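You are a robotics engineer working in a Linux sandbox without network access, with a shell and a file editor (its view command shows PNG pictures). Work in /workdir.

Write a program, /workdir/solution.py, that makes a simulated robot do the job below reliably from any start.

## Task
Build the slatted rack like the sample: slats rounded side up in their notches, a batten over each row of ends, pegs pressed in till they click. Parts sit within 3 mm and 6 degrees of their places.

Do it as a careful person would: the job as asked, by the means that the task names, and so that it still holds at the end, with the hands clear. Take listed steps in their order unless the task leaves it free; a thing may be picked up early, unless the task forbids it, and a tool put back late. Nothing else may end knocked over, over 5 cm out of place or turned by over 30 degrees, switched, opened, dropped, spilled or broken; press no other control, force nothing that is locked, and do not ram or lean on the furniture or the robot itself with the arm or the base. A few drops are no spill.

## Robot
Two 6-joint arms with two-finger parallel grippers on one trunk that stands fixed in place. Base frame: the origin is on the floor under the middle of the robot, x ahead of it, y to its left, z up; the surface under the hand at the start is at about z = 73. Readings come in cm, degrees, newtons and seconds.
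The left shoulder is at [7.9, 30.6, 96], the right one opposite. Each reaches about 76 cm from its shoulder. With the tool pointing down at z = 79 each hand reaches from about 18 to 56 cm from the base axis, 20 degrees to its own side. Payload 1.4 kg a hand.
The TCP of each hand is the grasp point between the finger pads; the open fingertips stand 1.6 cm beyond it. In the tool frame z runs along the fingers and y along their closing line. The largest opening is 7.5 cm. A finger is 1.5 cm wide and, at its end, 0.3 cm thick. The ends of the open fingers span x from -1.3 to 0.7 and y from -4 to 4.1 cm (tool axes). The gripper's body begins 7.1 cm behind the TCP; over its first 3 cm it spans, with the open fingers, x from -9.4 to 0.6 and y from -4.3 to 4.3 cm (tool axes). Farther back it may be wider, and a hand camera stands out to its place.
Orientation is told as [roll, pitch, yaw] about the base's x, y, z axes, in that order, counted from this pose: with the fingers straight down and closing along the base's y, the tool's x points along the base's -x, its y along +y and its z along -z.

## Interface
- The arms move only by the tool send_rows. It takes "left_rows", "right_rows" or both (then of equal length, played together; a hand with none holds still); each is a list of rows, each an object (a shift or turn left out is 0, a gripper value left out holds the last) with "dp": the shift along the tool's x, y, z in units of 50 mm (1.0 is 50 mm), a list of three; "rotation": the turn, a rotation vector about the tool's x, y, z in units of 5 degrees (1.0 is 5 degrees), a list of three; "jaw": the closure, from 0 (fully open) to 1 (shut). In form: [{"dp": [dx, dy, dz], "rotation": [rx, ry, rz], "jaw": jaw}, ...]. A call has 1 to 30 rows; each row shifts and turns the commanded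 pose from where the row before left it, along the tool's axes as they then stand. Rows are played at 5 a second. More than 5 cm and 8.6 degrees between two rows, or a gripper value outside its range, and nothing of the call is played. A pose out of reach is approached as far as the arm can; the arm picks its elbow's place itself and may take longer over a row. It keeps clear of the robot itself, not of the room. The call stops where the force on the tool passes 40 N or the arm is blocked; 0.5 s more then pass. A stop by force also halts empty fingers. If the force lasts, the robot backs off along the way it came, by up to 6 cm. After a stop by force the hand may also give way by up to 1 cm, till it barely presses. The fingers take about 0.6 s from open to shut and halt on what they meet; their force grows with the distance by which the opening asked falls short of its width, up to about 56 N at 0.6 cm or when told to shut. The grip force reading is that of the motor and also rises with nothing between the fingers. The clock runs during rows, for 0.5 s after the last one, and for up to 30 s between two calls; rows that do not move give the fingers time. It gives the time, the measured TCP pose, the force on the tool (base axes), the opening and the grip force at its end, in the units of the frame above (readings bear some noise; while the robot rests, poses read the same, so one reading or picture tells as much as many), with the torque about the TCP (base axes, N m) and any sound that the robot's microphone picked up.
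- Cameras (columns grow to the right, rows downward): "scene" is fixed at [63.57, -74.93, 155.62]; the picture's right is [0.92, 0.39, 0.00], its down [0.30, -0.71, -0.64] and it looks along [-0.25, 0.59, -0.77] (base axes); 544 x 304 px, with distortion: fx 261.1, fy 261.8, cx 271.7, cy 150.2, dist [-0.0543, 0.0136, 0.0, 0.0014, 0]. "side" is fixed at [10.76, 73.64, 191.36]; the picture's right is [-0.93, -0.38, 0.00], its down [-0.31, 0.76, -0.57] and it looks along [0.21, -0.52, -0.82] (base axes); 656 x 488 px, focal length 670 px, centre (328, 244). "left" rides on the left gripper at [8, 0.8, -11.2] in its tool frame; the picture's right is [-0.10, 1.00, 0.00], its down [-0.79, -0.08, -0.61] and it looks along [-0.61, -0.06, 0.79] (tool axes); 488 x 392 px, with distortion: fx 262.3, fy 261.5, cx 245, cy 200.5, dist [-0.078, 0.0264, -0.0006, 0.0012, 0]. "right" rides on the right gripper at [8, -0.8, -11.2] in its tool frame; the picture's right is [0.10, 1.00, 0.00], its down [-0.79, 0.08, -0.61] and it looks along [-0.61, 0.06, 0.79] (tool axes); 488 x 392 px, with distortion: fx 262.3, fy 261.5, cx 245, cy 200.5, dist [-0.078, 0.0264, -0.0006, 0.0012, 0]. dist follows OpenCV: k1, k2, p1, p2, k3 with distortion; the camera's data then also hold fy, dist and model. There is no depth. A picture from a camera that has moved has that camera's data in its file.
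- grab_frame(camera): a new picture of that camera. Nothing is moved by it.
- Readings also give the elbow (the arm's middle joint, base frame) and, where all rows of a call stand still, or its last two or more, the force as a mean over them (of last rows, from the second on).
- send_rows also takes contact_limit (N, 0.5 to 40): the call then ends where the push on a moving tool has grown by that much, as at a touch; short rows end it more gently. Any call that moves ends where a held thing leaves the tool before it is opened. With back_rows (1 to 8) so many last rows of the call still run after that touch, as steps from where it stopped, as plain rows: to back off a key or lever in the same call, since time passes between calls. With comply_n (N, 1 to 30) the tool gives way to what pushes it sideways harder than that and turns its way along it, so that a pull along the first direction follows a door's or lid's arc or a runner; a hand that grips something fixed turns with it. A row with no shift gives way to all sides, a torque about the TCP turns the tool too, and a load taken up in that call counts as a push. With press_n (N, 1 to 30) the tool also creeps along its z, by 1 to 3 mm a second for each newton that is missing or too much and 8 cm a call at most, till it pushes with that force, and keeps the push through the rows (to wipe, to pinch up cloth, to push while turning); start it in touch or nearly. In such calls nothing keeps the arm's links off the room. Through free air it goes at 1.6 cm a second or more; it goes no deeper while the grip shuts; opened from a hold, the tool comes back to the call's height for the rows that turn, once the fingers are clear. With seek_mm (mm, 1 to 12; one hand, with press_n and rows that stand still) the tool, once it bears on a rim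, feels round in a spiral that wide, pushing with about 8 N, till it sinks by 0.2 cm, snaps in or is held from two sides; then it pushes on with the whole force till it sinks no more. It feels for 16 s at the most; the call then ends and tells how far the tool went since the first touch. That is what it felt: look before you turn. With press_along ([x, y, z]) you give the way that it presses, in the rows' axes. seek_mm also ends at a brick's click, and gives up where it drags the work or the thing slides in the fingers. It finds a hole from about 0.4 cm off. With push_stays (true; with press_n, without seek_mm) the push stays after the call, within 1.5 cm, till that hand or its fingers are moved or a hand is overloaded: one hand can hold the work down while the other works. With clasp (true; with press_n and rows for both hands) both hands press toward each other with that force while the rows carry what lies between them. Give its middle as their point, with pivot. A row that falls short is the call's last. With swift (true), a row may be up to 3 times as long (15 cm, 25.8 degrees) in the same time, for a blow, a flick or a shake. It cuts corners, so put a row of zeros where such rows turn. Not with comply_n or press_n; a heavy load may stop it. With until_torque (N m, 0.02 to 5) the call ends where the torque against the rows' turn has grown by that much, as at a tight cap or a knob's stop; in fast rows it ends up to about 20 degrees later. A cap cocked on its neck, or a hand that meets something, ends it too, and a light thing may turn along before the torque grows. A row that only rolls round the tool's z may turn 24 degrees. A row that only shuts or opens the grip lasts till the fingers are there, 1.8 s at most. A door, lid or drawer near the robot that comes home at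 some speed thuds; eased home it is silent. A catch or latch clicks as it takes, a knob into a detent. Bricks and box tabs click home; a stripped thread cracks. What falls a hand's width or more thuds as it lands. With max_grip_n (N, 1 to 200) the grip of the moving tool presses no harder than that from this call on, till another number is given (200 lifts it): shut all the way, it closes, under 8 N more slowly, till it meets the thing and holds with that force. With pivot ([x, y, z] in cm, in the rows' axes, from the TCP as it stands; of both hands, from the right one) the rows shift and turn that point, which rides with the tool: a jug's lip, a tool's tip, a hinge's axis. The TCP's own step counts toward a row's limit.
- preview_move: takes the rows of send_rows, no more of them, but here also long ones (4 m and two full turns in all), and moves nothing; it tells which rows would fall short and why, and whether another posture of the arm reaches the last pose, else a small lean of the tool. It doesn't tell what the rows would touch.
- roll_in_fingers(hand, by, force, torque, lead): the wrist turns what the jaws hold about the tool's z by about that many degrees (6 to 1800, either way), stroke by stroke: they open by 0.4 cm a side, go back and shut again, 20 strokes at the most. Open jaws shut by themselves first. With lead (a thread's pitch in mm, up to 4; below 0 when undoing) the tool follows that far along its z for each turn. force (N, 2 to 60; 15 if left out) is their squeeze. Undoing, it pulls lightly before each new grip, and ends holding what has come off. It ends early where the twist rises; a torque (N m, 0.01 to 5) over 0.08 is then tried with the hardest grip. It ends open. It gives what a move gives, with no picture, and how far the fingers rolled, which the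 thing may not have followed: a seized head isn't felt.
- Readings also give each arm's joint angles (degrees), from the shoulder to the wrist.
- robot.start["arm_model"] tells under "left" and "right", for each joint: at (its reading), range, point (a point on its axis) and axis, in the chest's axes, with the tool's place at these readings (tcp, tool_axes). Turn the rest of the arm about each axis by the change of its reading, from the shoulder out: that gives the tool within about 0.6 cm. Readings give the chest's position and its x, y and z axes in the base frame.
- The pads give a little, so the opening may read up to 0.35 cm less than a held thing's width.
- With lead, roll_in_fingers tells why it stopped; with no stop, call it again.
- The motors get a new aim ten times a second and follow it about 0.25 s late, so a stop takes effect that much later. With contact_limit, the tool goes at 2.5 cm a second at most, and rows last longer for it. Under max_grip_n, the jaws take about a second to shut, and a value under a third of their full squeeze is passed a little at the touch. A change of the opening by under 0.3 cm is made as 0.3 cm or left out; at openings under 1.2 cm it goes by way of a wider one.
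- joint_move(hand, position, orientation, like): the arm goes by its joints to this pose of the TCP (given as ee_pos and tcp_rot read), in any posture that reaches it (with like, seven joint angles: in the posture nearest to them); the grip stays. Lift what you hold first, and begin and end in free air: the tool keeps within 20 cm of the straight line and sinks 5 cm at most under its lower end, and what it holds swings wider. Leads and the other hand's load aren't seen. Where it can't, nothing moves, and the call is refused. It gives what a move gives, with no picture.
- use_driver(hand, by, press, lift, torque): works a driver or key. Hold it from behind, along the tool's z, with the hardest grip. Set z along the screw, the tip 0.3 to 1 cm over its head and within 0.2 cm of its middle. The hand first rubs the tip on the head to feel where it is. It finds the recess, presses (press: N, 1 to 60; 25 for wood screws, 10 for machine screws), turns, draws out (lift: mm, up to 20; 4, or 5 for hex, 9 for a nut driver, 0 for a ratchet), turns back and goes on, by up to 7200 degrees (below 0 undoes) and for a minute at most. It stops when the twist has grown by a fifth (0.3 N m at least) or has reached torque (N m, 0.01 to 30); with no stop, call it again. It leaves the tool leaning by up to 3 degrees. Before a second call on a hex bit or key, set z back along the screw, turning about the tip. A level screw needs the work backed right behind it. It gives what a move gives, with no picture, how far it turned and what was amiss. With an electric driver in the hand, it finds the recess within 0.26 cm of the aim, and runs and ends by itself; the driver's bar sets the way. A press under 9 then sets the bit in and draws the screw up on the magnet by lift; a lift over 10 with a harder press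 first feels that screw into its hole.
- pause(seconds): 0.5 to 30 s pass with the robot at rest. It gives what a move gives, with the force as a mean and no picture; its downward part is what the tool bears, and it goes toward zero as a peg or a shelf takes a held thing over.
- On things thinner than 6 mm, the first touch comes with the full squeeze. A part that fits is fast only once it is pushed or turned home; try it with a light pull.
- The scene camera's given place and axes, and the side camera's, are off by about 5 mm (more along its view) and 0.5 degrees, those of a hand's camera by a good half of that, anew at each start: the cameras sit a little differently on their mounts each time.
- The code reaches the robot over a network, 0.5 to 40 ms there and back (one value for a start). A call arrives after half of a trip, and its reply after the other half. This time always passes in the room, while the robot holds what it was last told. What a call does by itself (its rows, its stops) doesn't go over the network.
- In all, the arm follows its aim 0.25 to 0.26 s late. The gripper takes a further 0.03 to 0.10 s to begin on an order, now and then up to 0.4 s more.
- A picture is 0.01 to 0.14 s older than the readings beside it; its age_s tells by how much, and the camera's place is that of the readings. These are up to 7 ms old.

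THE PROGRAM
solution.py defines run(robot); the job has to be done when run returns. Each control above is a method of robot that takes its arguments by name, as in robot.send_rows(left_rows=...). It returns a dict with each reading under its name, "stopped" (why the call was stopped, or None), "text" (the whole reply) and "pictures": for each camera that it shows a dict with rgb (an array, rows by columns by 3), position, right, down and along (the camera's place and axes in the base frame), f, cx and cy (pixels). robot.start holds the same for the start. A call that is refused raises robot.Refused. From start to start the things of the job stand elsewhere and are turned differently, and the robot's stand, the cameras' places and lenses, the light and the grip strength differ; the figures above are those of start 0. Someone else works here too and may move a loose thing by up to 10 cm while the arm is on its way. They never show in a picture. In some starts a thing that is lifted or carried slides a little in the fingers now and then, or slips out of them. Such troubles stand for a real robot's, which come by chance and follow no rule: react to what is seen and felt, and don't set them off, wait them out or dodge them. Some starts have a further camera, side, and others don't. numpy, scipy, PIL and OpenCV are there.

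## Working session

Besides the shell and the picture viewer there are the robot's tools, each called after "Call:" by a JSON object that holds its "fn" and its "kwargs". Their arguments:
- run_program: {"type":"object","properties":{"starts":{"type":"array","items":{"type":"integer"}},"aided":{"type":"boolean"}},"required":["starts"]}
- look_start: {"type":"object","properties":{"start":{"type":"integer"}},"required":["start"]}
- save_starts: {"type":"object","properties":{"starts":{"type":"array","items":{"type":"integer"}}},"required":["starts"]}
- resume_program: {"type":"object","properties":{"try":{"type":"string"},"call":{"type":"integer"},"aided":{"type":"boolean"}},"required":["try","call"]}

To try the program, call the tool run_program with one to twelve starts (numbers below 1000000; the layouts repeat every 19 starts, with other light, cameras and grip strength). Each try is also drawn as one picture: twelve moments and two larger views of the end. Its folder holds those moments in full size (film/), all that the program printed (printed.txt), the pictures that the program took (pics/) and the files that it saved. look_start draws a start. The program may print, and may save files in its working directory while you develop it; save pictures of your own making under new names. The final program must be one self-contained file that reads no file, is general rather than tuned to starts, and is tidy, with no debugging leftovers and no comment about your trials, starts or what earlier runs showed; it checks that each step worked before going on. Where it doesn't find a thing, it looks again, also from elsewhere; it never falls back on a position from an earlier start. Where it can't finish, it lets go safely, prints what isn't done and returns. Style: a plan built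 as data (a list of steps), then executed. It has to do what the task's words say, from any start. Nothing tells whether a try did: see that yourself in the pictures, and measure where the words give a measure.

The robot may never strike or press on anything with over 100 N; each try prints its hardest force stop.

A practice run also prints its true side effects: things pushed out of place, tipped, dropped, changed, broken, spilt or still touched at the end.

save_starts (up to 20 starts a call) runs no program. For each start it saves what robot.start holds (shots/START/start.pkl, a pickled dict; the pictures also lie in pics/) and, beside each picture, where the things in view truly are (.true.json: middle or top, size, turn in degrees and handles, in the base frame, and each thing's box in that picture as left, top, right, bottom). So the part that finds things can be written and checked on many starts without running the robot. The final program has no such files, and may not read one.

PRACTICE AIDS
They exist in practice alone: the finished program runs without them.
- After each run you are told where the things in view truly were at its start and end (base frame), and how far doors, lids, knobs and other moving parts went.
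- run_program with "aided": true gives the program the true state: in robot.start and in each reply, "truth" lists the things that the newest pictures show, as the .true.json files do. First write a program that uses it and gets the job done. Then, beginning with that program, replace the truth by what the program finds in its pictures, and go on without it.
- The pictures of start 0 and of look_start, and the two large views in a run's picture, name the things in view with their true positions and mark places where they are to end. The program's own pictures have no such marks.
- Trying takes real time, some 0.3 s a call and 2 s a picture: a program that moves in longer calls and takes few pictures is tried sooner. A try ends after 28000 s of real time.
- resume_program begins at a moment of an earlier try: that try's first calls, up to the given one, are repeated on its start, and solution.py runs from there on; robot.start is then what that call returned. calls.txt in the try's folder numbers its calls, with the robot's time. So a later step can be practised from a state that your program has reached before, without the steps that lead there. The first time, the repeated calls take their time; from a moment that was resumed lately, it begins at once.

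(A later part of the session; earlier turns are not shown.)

```bash
cd /workdir && sed -n 471,924p src/f_steps.py
```

```text
    if not seat:
        raise Setback(f"the {kind} lies badly in the fingers")
    arm.tried.append(holding_at(bench, arm, seat[1]))
    return arm, seat[1]


# ---------------------------------------------------------------- working by eye

FRAME_SLIPS = [shift(x, y) for x, y in ((0, 0), (1, 0), (-1, 0), (0, 1), (0, -1), (2, 0), (-2, 0))]
FRAME_SLIPS += [shift(x) @ turn("z", yaw) for x in (0, 1.5, -1.5) for yaw in (4, -4)]


def see_frame(bench, sight, moved=None):
    """Fits the frame, together with the battens on it unless they have just been moved."""
    def slipped(slip):
        seen = fit_frame(bench, sight, bench.frame.pose @ slip,
                         (0.5, 0.5, 0.4, 1.2, 1.2, 1.2), 10, riding)
        seen.score *= 1 if slip is FRAME_SLIPS[0] else 0.75
        return seen

    riding = [place for place in BATTEN_PLACES if place is not moved]
    seen = best_of(map(slipped, FRAME_SLIPS), 0.42)
    if seen.score < 0.25:
        raise Setback("the frame is not where it was")
    bench.frame.pose = seen.pose


def watch(bench, arm):
    """Looks at the frame and the load together; gives the load's pose in the frame's axes."""
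    sight = arm.look()
    see_frame(bench, sight)
    if not see_load(bench, arm, sight):
        raise Setback(f"the {arm.load.kind} is not to be seen in the fingers")
    return inverse(bench.frame.pose) @ sight.tool @ arm.load.pose


def holding_at(bench, arm, where):
    """The tool's pose when its load is at a pose in the frame's axes."""
    return bench.frame.pose @ where @ inverse(arm.load.pose)


def steer(bench, arm, where, points, tolerance):
    """Brings these points of the load to where they belong, by eye."""
    for _ in range(3):
        now = watch(bench, arm)
        note("steer", miss=apply(now, points) - apply(where, points))
        if within(tolerance, now, where, points):
            return
        arm.settle(holding_at(bench, arm, where), apply(arm.load.pose, points), 0.8 * np.array(tolerance))


# ---------------------------------------------------------------- the slats

SLAT_ENDS, NOTCH_DEPTH = box((-SLAT_HALF, SLAT_HALF), [0], [0]), FRAME_TOP - NOTCH_FLOOR


def seat_slat(bench, place):
    """Dips the near end into its notch, draws it against the wall and lowers the far end."""
    arm, seat = fetch(bench, place.kind, [(0, above(place.pose, 0.4) @ turn("z", flip)) for flip in (0, 180)])

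    def slat(ahead, near, far):
        slope = turn("y", np.degrees((near - far) / (2 * SLAT_HALF)))
        return shift(ahead, 0, (near + far) / 2) @ place.pose @ slope @ pose(seat[:3, :3])

    start = slat(0.4, NOTCH_DEPTH + 0.4, NOTCH_DEPTH + 1.5)
    travel(bench, arm, holding_at(bench, arm, above(start, 1.5)))
    for _ in range(5):
        steer(bench, arm, start, SLAT_ENDS, (0.35, 0.15, 0.3))
        way = (slat(0.4, 0.5, NOTCH_DEPTH + 0.4), slat(-0.5, 0.5, NOTCH_DEPTH + 0.4),
               slat(-0.5, 0.35, 0), slat(0, 0.15, 0.1))
        arm.move([holding_at(bench, arm, where) for where in way], touching=True)
        miss = apply(watch(bench, arm), SLAT_ENDS) - apply(slat(0, 0, 0), SLAT_ENDS)
        note("peck", miss=miss)
        if miss[:, 2].max() < NOTCH_DEPTH - 0.4:
            break
        arm.move([holding_at(bench, arm, where) for where in (way[0], start)], touching=True)
    else:
        raise Setback("the slat does not go into its notches")
    open_up(arm, 0.5)
    lift_off(arm)
    sight = arm.look()
    see_frame(bench, sight)
    bench.built[place] = place.pose
    if not see_built(bench, [sight], place, *SLAT_CHECK, least=0.5):
        del bench.built[place]
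        raise Setback(f"the {place.name} does not lie in its notches")


# ---------------------------------------------------------------- the battens

BATTEN_HOLES, DECK = box((-HOLE_Y, HOLE_Y), [0], [0]), FRAME_TOP + BATTEN_TOP
FINGERTIP = Shape(finger_solids(0, FINGER[:2]), (1, 1, 1), gap=0.1)
VANTAGES = [((-7, 0, 16), -15, 3), ((-9, 3, 16), -20, 8), ((-12, 8, 15), -25, 15), ((-16, 10, 13), -25, 25)]
PUSH_Y = 11.6                    # between the two outermost slats


def batten_holes(bench, place):
    """Where the right and the left hole of a batten are, in the frame's axes."""
    holes = apply(bench.built[place], BATTEN_HOLES)
    return holes[holes[:, 1].argsort()]


def move_holes(bench, place, holes):
    """Notes that a batten has been moved so that its holes are about here."""
    along = holes[1] - holes[0]
    yaw = np.degrees(np.arctan2(along[1], along[0]))
    bench.built[place] = shift(*holes.mean(0)[:2], FRAME_TOP) @ turn("z", yaw)


def survey_batten(bench, arm, place, slip):
    """Notes how a batten lies, from where the camera has the whole frame in view."""
    bench.level_frame()
    room, vantages = Room(bench), [bench.frame.pose @ sided(arm, *where) for where in VANTAGES]
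    costs = [rank + strain(arm, room, tool, 0) for rank, tool in enumerate(vantages)]
    travel(bench, arm, vantages[np.argmin(costs)])
    sight = arm.look()
    for doubt, reach in ((slip, 20 if slip > 0.3 else 7), (0.1, 3)):
        see_frame(bench, sight, place)
        if not see_built(bench, [sight], place, (doubt, doubt, 0.02, 0.1, 0.05, 3 * doubt), reach):
            raise Setback(f"the {place.name} is not where it was")
    note("batten", miss=batten_holes(bench, place) - apply(place.pose, BATTEN_HOLES))


def touching_pose(point, way, yaw, lean):
    """The tool's pose when its fingers, going this way with their tips at a point, meet a batten."""
    tool = hand_pose((0, 0, 0), yaw, lean)
    tips = apply(tool, FINGERTIP.corners[FINGERTIP.corners[:, 2] > 1])
    tip = tips[tips @ way > (tips @ way).max() - 0.2].mean(0)
    points = apply(tool, FINGERTIP.points) - tip
    overhang = (points[points[:, 2] < DECK - point[2]] @ way).max()
    return shift(*point - tip - overhang * way) @ tool


def next_push(bench, place):
    """The point, direction and length of the push that a batten needs most, in the frame's axes."""
    holes = batten_holes(bench, place) + (0, 0, BATTEN_TOP / 2)
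    lack = apply(place.pose, BATTEN_HOLES) - holes
    along = (holes[1] - holes[0]) / (2 * HOLE_Y)
    end = abs(lack[:, 0]).argmax()
    if abs(lack[end, 0]) < min(0.5, abs(lack[0, 1])):
        way = along * np.sign(lack[0, 1])
        return holes.mean(0) - BATTEN_HALF * way, way, abs(lack[0, 1])
    way = np.array([along[1], -along[0], 0]) * np.sign(lack[end, 0])
    side = holes[end] - way * WIDTH["batten"] / 2
    point = side + along * (np.sign(side[1]) * PUSH_Y - side[1]) / along[1]
    length = min(abs(lack[end, 0]), abs(lack[1 - end, 0]) + 2.5)
    return point, np.array([np.sign(way[0]), 0, 0]), length * (HOLE_Y + PUSH_Y) / (2 * HOLE_Y)


def shove(bench, place, point, way, length, opening=0, carried=()):
    """Pushes on a batten's side with the fingers; gives the arm and how far it got."""
    def stroke(yaw, lean):
        touch = touching_pose(point, way, yaw, lean)
        return [bench.frame.pose @ shift(*way * distance) @ touch for distance in (-0.7, length)]

    def cost(arm, yaw, lean):
        strains = (strain(arm, room, tool, opening) for room, tool in zip(rooms, stroke(yaw, lean)))
        return sum(strains) + (abs(yaw) * (1 + opening) + lean) / 20 + 5 * (lean < 0)

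    rooms, rise = (Room(bench, [place]), Room(bench, [place, *carried])), DECK + 2 - point[2]
    free = [arm for arm in bench.arms if not arm.load]
    best = cheapest((cost(*way), *way) for way in
                    itertools.product(free, range(-75, 76, 15), (-8, 8, 20, 30, 40, 50)))
    if not best:
        raise Setback(f"the {place.name} is out of reach")
    _, arm, yaw, lean = best
    note("push", side=arm.side, cost=best[0], yaw=yaw, lean=lean, point=point, way=way, length=length)
    travel(bench, arm, above(stroke(yaw, lean)[0], rise), opening)
    see_frame(bench, arm.look())
    start, end = stroke(yaw, lean)
    if carried:
        arm.settle(above(start, 1.5), TIPS[:1], 0.2)
    arm.settle(start, TIPS[:1], 0.15)
    shares = np.linspace(0, 1 - 0.05 / (length + 0.7), 2 + int(length / 3))[1:]
    arm.move([blend(start, end, share) for share in shares], touching=length > 1)
    lack = apply(end - arm.tool, TIPS[0]) @ bench.frame.pose[:3, :3] @ way
    back = blend(end, start, (0.7 + max(lack, 0)) / (length + 0.7))
    arm.move([back, above(back, rise)], 0.3, touching=bool(carried))
    return arm, length - lack


def push_batten(bench, place):
    point, way, length = next_push(bench, place)
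    arm, length = shove(bench, place, point, way, length)
    holes = batten_holes(bench, place)
    levered = (holes[:, 1] * point[1] > 0) * 2 * HOLE_Y / (HOLE_Y + PUSH_Y)
    shares = np.ones(2) if abs(way[1]) > 0.5 else levered
    move_holes(bench, place, holes + shares[:, None] * length * way)
    survey_batten(bench, arm, place, 0.5)


def is_over_holes(bench, place, tolerance=1.2):
    """Whether a batten lies so near its place that a peg's tip can draw it there."""
    if place not in bench.built:
        return False
    return abs(batten_holes(bench, place) - apply(place.pose, BATTEN_HOLES)).max() < tolerance


def align_batten(bench, place):
    for pushes in range(20):
        if is_over_holes(bench, place, 0.35 if pushes < 10 else 0.6):
            return
        push_batten(bench, place)
    raise Setback(f"the {place.name} does not come over its holes")


def lay_batten(bench, place):
    """Lays a batten across the frame as near to its place as the hand reaches; pushes it home."""
    arm = bench.arms[0]
    if place not in bench.built:
        shorts = np.arange(0, 13, 1.5) if place.pose[0, 3] > 0 else [0]
        seats = [(short / 2, shift(-short, 0, 0.1) @ place.pose @ turn("z", flip))
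                 for short in shorts for flip in (0, 180)]
        arm, seat = fetch(bench, "batten", seats)
        travel(bench, arm, holding_at(bench, arm, above(seat, 2.5)))
        steer(bench, arm, above(seat, 0.4), BATTEN_HOLES, (0.2, 0.2, 0.4))
        arm.move([holding_at(bench, arm, above(seat, -0.2))], touching=True)
        bench.built[place] = above(seat, -0.1)
        open_up(arm)
        lift_off(arm)
    survey_batten(bench, arm, place, 0.4)
    align_batten(bench, place)


# ---------------------------------------------------------------- the pegs

PEG_POINT = np.array([(PEG_TIP, 0, 0)])
HOME = PEG_TIP - PEG_HEAD                       # the depth of a peg's tip once it has clicked
GENTLE, FIRM, GIVE = (2, 5, 9), (12, 15, 18, 21, 24, 27, 30, 33), 0.033         # N, N, cm per N
FEELING = [(0, 0), (0.22, 0), (-0.22, 0), (0, 0.2), (0, -0.2), (0.44, 0), (-0.44, 0), (0, 0),
           (0.22, 0.22), (-0.22, -0.22), (0.22, -0.22), (-0.22, 0.22)]          # ahead, aside
PECKS = 0, 0.25, -0.25, 0, 0.5, -0.5, 0.75
HEAD_GRIPS = [Grip(WIDTH["peg"], 0, yaw, lean, -0.4, abs(lean - 10) / 5 + abs(yaw) / 60)
              for yaw in range(-45, 46, 15) for lean in (4, 10, 16, 22, 28, 35)]


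def tip_of(bench, arm):
    """Where the tip of a held peg is, in the frame's axes."""
    return apply(inverse(bench.frame.pose) @ arm.tool @ arm.load.pose, PEG_POINT)[0]


def bear_down(bench, arm, force):
    """Pushes a held peg down; gives how far its tip then is below the top of the battens."""
    arm.push(apply(arm.load.pose, PEG_POINT)[0], force)
    note("tip", force=force, at=np.r_[abs(tip_of(bench, arm)[:2]) - (HOLE_X, HOLE_Y), tip_of(bench, arm)[2] - DECK])
    return DECK - tip_of(bench, arm)[2] - GIVE * force


def sinks_in(bench, arm):
    """Whether a held peg enters the frame under a gentle push, which is then eased off."""
    first, *_, pushed, eased = [bear_down(bench, arm, force) for force in (*GENTLE, 0)]
    if pushed < BATTEN_TOP / 2:
        raise Setback("the peg has left the batten's hole")
    return max(pushed, eased) > np.clip(first, BATTEN_TOP - 0.2, BATTEN_TOP + 0.2) + 0.3


def comes_free(arm, lift):
    """Lifts a held peg a little; tells whether the frame did not hold on to it."""
    arm.move([above(arm.tool, lift)], touching=True)
    note("pull", lift=lift, force=arm.reply[f"{arm.side}_ft_force"])
    return arm.upthrust > -3.5


def leave_peg(bench, arm):
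    """Lets go of a peg that stands in the frame, and notes how deep it is."""
    tip = tip_of(bench, arm)
    place = min(PEG_PLACES, key=lambda place: norm(place.pose[:2, 3] - tip[:2]))
    bench.built[place] = above(place.pose, 0 if arm.clicked else max(0.2, tip[2] - DECK + HOME))
    bench.clicked |= {place} if arm.clicked else set()
    open_up(arm)


def drive_home(bench, arm):
    """Pushes a peg that has entered the frame harder and harder till it clicks, and leaves it."""
    most = arm.strength(arm.q, apply(arm.load.pose, PEG_POINT)[0])
    for force in np.minimum(FIRM, most):
        bear_down(bench, arm, force)
        if arm.clicked or force == most:
            break
    for share in (0.5, 0):
        bear_down(bench, arm, share * force)
    note("home", q3=np.degrees(arm.q[2]), clicked=arm.clicked, most=most, force=force)
    leave_peg(bench, arm)
    lift_off(arm)


def peg_at(seat, spot, depth):
    """The pose of a peg, turned like its seat, with its tip this far below the battens' top."""
    return pose(seat[:3, :3], (*spot, DECK + PEG_TIP - depth))


def hand_axes(arm, seat):
    """The directions ahead of and aside from a hand that holds a peg at a seat."""
    ahead = np.cross((seat @ inverse(arm.load.pose))[:3, 1], (0, 0, 1))[:2]
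    return np.array([ahead, (-ahead[1], ahead[0])]) / norm(ahead)


def dip(bench, arm, where, depth):
    """Brings a held peg exactly to a pose, and lowers it from there."""
    tool = holding_at(bench, arm, where)
    arm.move([tool], touching=True)
    arm.settle(tool, apply(arm.load.pose, PEG_POINT), (0.12, 0.12, 0.3))
    arm.move([above(tool, -depth)], touching=True)


def enter_batten(bench, arm, place, seat):
    """Pecks at the batten till a held peg's tip is in its hole; gives by how much it aimed off."""
    (batten,), end = place.rests_on, int(place.pose[1, 3] > 0)
    for error in np.outer(PECKS, hand_axes(arm, seat)[0]):
        aim = batten_holes(bench, batten)[end, :2] + error
        travel(bench, arm, holding_at(bench, arm, peg_at(seat, aim, -2.5)))
        steer(bench, arm, peg_at(seat, aim, -0.6), PEG_POINT, (0.15, 0.15, 0.25))
        dip(bench, arm, peg_at(seat, aim, -0.6), 1.05)
        note("dip", at=tip_of(bench, arm) - (*aim, DECK), error=error)
        if bear_down(bench, arm, 3) > 0.4:
            holes = batten_holes(bench, batten)
            holes[end, :2] = place.pose[:2, 3]
            move_holes(bench, batten, holes)
            return error
        arm.move([above(arm.tool, 1), above(arm.tool, 2.5)], touching=True)
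        survey_batten(bench, arm, batten, 0.5)
        if not is_over_holes(bench, batten):
            align_batten(bench, batten)
    raise Setback("the peg does not go into the batten's hole")


def enter_frame(bench, arm, seat, spot):
    """Feels about a spot for the frame's hole, with a held peg's tip in the batten."""
    for offset in FEELING @ hand_axes(arm, seat):
        dip(bench, arm, peg_at(seat, spot + offset, 0.7), 0.7)
        if sinks_in(bench, arm) or not comes_free(arm, 0.45):
            return
    if comes_free(arm, 1):
        lift_off(arm)
        raise Setback("the peg does not go into the frame's hole")


def peg_seats(place):
    """The poses of a peg at its place, with costs that favour a view toward the frame's middle."""
    seats = [above(place.pose, 0.25) @ turn("x", angle) for angle in range(0, 360, 15)]
    outward = place.pose[:2, 3] / norm(place.pose[:2, 3])
    return [(2.5 * (1 - seat[:2, 2] @ outward), seat) for seat in seats]


def set_peg(bench, place):
    """Stands a peg through the batten into the frame, and pushes it in as far as the hand can."""
    survey_batten(bench, bench.arms[int(place.pose[1, 3] > 0)], place.rests_on[0], 0.4)
    if not is_over_holes(bench, place.rests_on[0]):
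        return
    arm, seat = fetch(bench, "peg", peg_seats(place))
    arm.clicked = False
    error = enter_batten(bench, arm, place, seat)
    enter_frame(bench, arm, seat, place.pose[:2, 3] + 0.7 * error)
    drive_home(bench, arm)


def see_peg(bench, arm, place):
    """Looks at a peg in its hole; gives how far its head stands off the batten."""
    sight = arm.look()
    see_frame(bench, sight)
    see_built(bench, [sight], place, *CHECKS["peg"])
    note("peg", miss=bench.built[place][:3, 3] - place.pose[:3, 3])
    return bench.built[place][2, 3] - place.pose[2, 3]


def press_peg(bench, place):
    """Takes a peg that has not clicked by its head from above, where a hand pushes hardest."""
    def head():
        return Thing("peg", bench.frame.pose @ shift(*bench.built[place][:3, 3]))

    ways = [(grip.cost, arm, grip) for arm in bench.arms for grip in HEAD_GRIPS]
    way = cheapest(takes(Room(bench, [place]), head(), ways))
    if not way:
        raise Setback(f"the {place.name} is out of reach")
    _, arm, grip = way
    note("press", side=arm.side, cost=way[0], yaw=grip.yaw, lean=grip.lean)
    arm.tried.append(grip.tool(head()))
    travel(bench, arm, above(grip.tool(head()), 3), grip.opening)
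    see_peg(bench, arm, place)
    arm.move([above(grip.tool(head()), 1.2)], 0.3)
    arm.settle(grip.tool(head()), TIPS[:1], 0.15)
    arm.clicked = False
    load = Thing("peg", inverse(arm.tool) @ bench.frame.pose @ bench.built[place])
    if not shuts_on(arm, load, grip.width):
        del bench.built[place]
        raise Setback(f"the {place.name} is not in its hole")
    arm.load.pose = inverse(arm.tool) @ bench.frame.pose @ bench.built[place]
    if max(bear_down(bench, arm, force) for force in GENTLE) < BATTEN_TOP + 0.3:
        bear_down(bench, arm, 0)
        enter_frame(bench, arm, bench.built[place], place.pose[:2, 3])
    drive_home(bench, arm)
    if place not in bench.clicked and see_peg(bench, arm, place) > 0.25:
        raise Setback(f"the {place.name} did not click")
    bench.clicked.add(place)


# ---------------------------------------------------------------- the frame

EASY_REACH, LEEWAY, STROKE = 47.0, 3.0, 9.0      # of a hand; of the frame's place; of a slide
DRAG_GIVE = 2.0
FRONT_EDGE = box([-FRAME_HALF[0]], np.linspace(-FRAME_HALF[1], FRAME_HALF[1], 30), [1])


def wanted_draw(bench, without=()):
    """How much nearer the pegs that have yet to click should be, as far as there is room."""
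    heads = [apply(bench.frame.pose, p.pose[:3, 3]) for p in PEG_PLACES if p not in bench.clicked]
    reaches = [min(norm((head - arm.chain.points[0])[:2]) for arm in bench.arms) for head in heads]
    room, draw = Room(bench, [bench.frame, *bench.built, *without]), 0
    while draw < min(max(reaches, default=0) - EASY_REACH, STROKE - drawn_by(bench)):
        edge = apply(bench.frame.pose @ shift(-draw), FRONT_EDGE)
        if min(room.solid_gap(edge) - 0.5, room.clutter_gap(edge)) < 1.5:
            break
        draw += 0.5
    return draw


def slide_rack(bench, distance):
    """Slides the rack away from the robot, or toward it, by the middle of the pinned near batten.

    To draw it, the fingers straddle the middle slat. They aim further by what the arm gives way.
    """
    place, before = BATTEN_PLACES[1], drawn_by(bench)
    way = np.sign(distance) * (inverse(bench.frame.pose) @ bench.site)[:3, 0]
    point = np.array([-HOLE_X - np.sign(distance) * 1.4, 0, NOTCH_FLOOR + 0.2])
    opening = (WIDTH["green slat"] + 1.2) * (distance < 0)
    arm, length = shove(bench, place, point, way, abs(distance) + DRAG_GIVE, opening,
                        [bench.frame, *bench.built])
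    bench.frame.pose = bench.frame.pose @ shift(*way * length)
    survey_batten(bench, arm, place, 0.3)
    if abs(drawn_by(bench) - before) < 1:
        raise Setback("the rack does not slide")


def drawn_by(bench):
    """How much nearer to the robot than at first the frame stands."""
    return -apply(inverse(bench.site), bench.frame.centre)[0]


def lay_out_peg(bench, place):
    """Sees to it that a peg will lie handy for a far place's arm once the rack is drawn near."""
    end = int(place.pose[1, 3] > 0)
    wanted = [(grip.cost, bench.arms[end], grip) for grip in GRIPS["peg"][:2]]
    outermost = loose_parts(bench, "peg")[::1 - 2 * end][:1]
    make_handy(bench, outermost, wanted, wanted_draw(bench, bench.loose))
    bench.laid_out.add(place)


def draw_rack_near(bench, _):
    slide_rack(bench, -wanted_draw(bench))


def push_rack_back(bench, _):
    slide_rack(bench, min(drawn_by(bench) - 0.7, STROKE))
```

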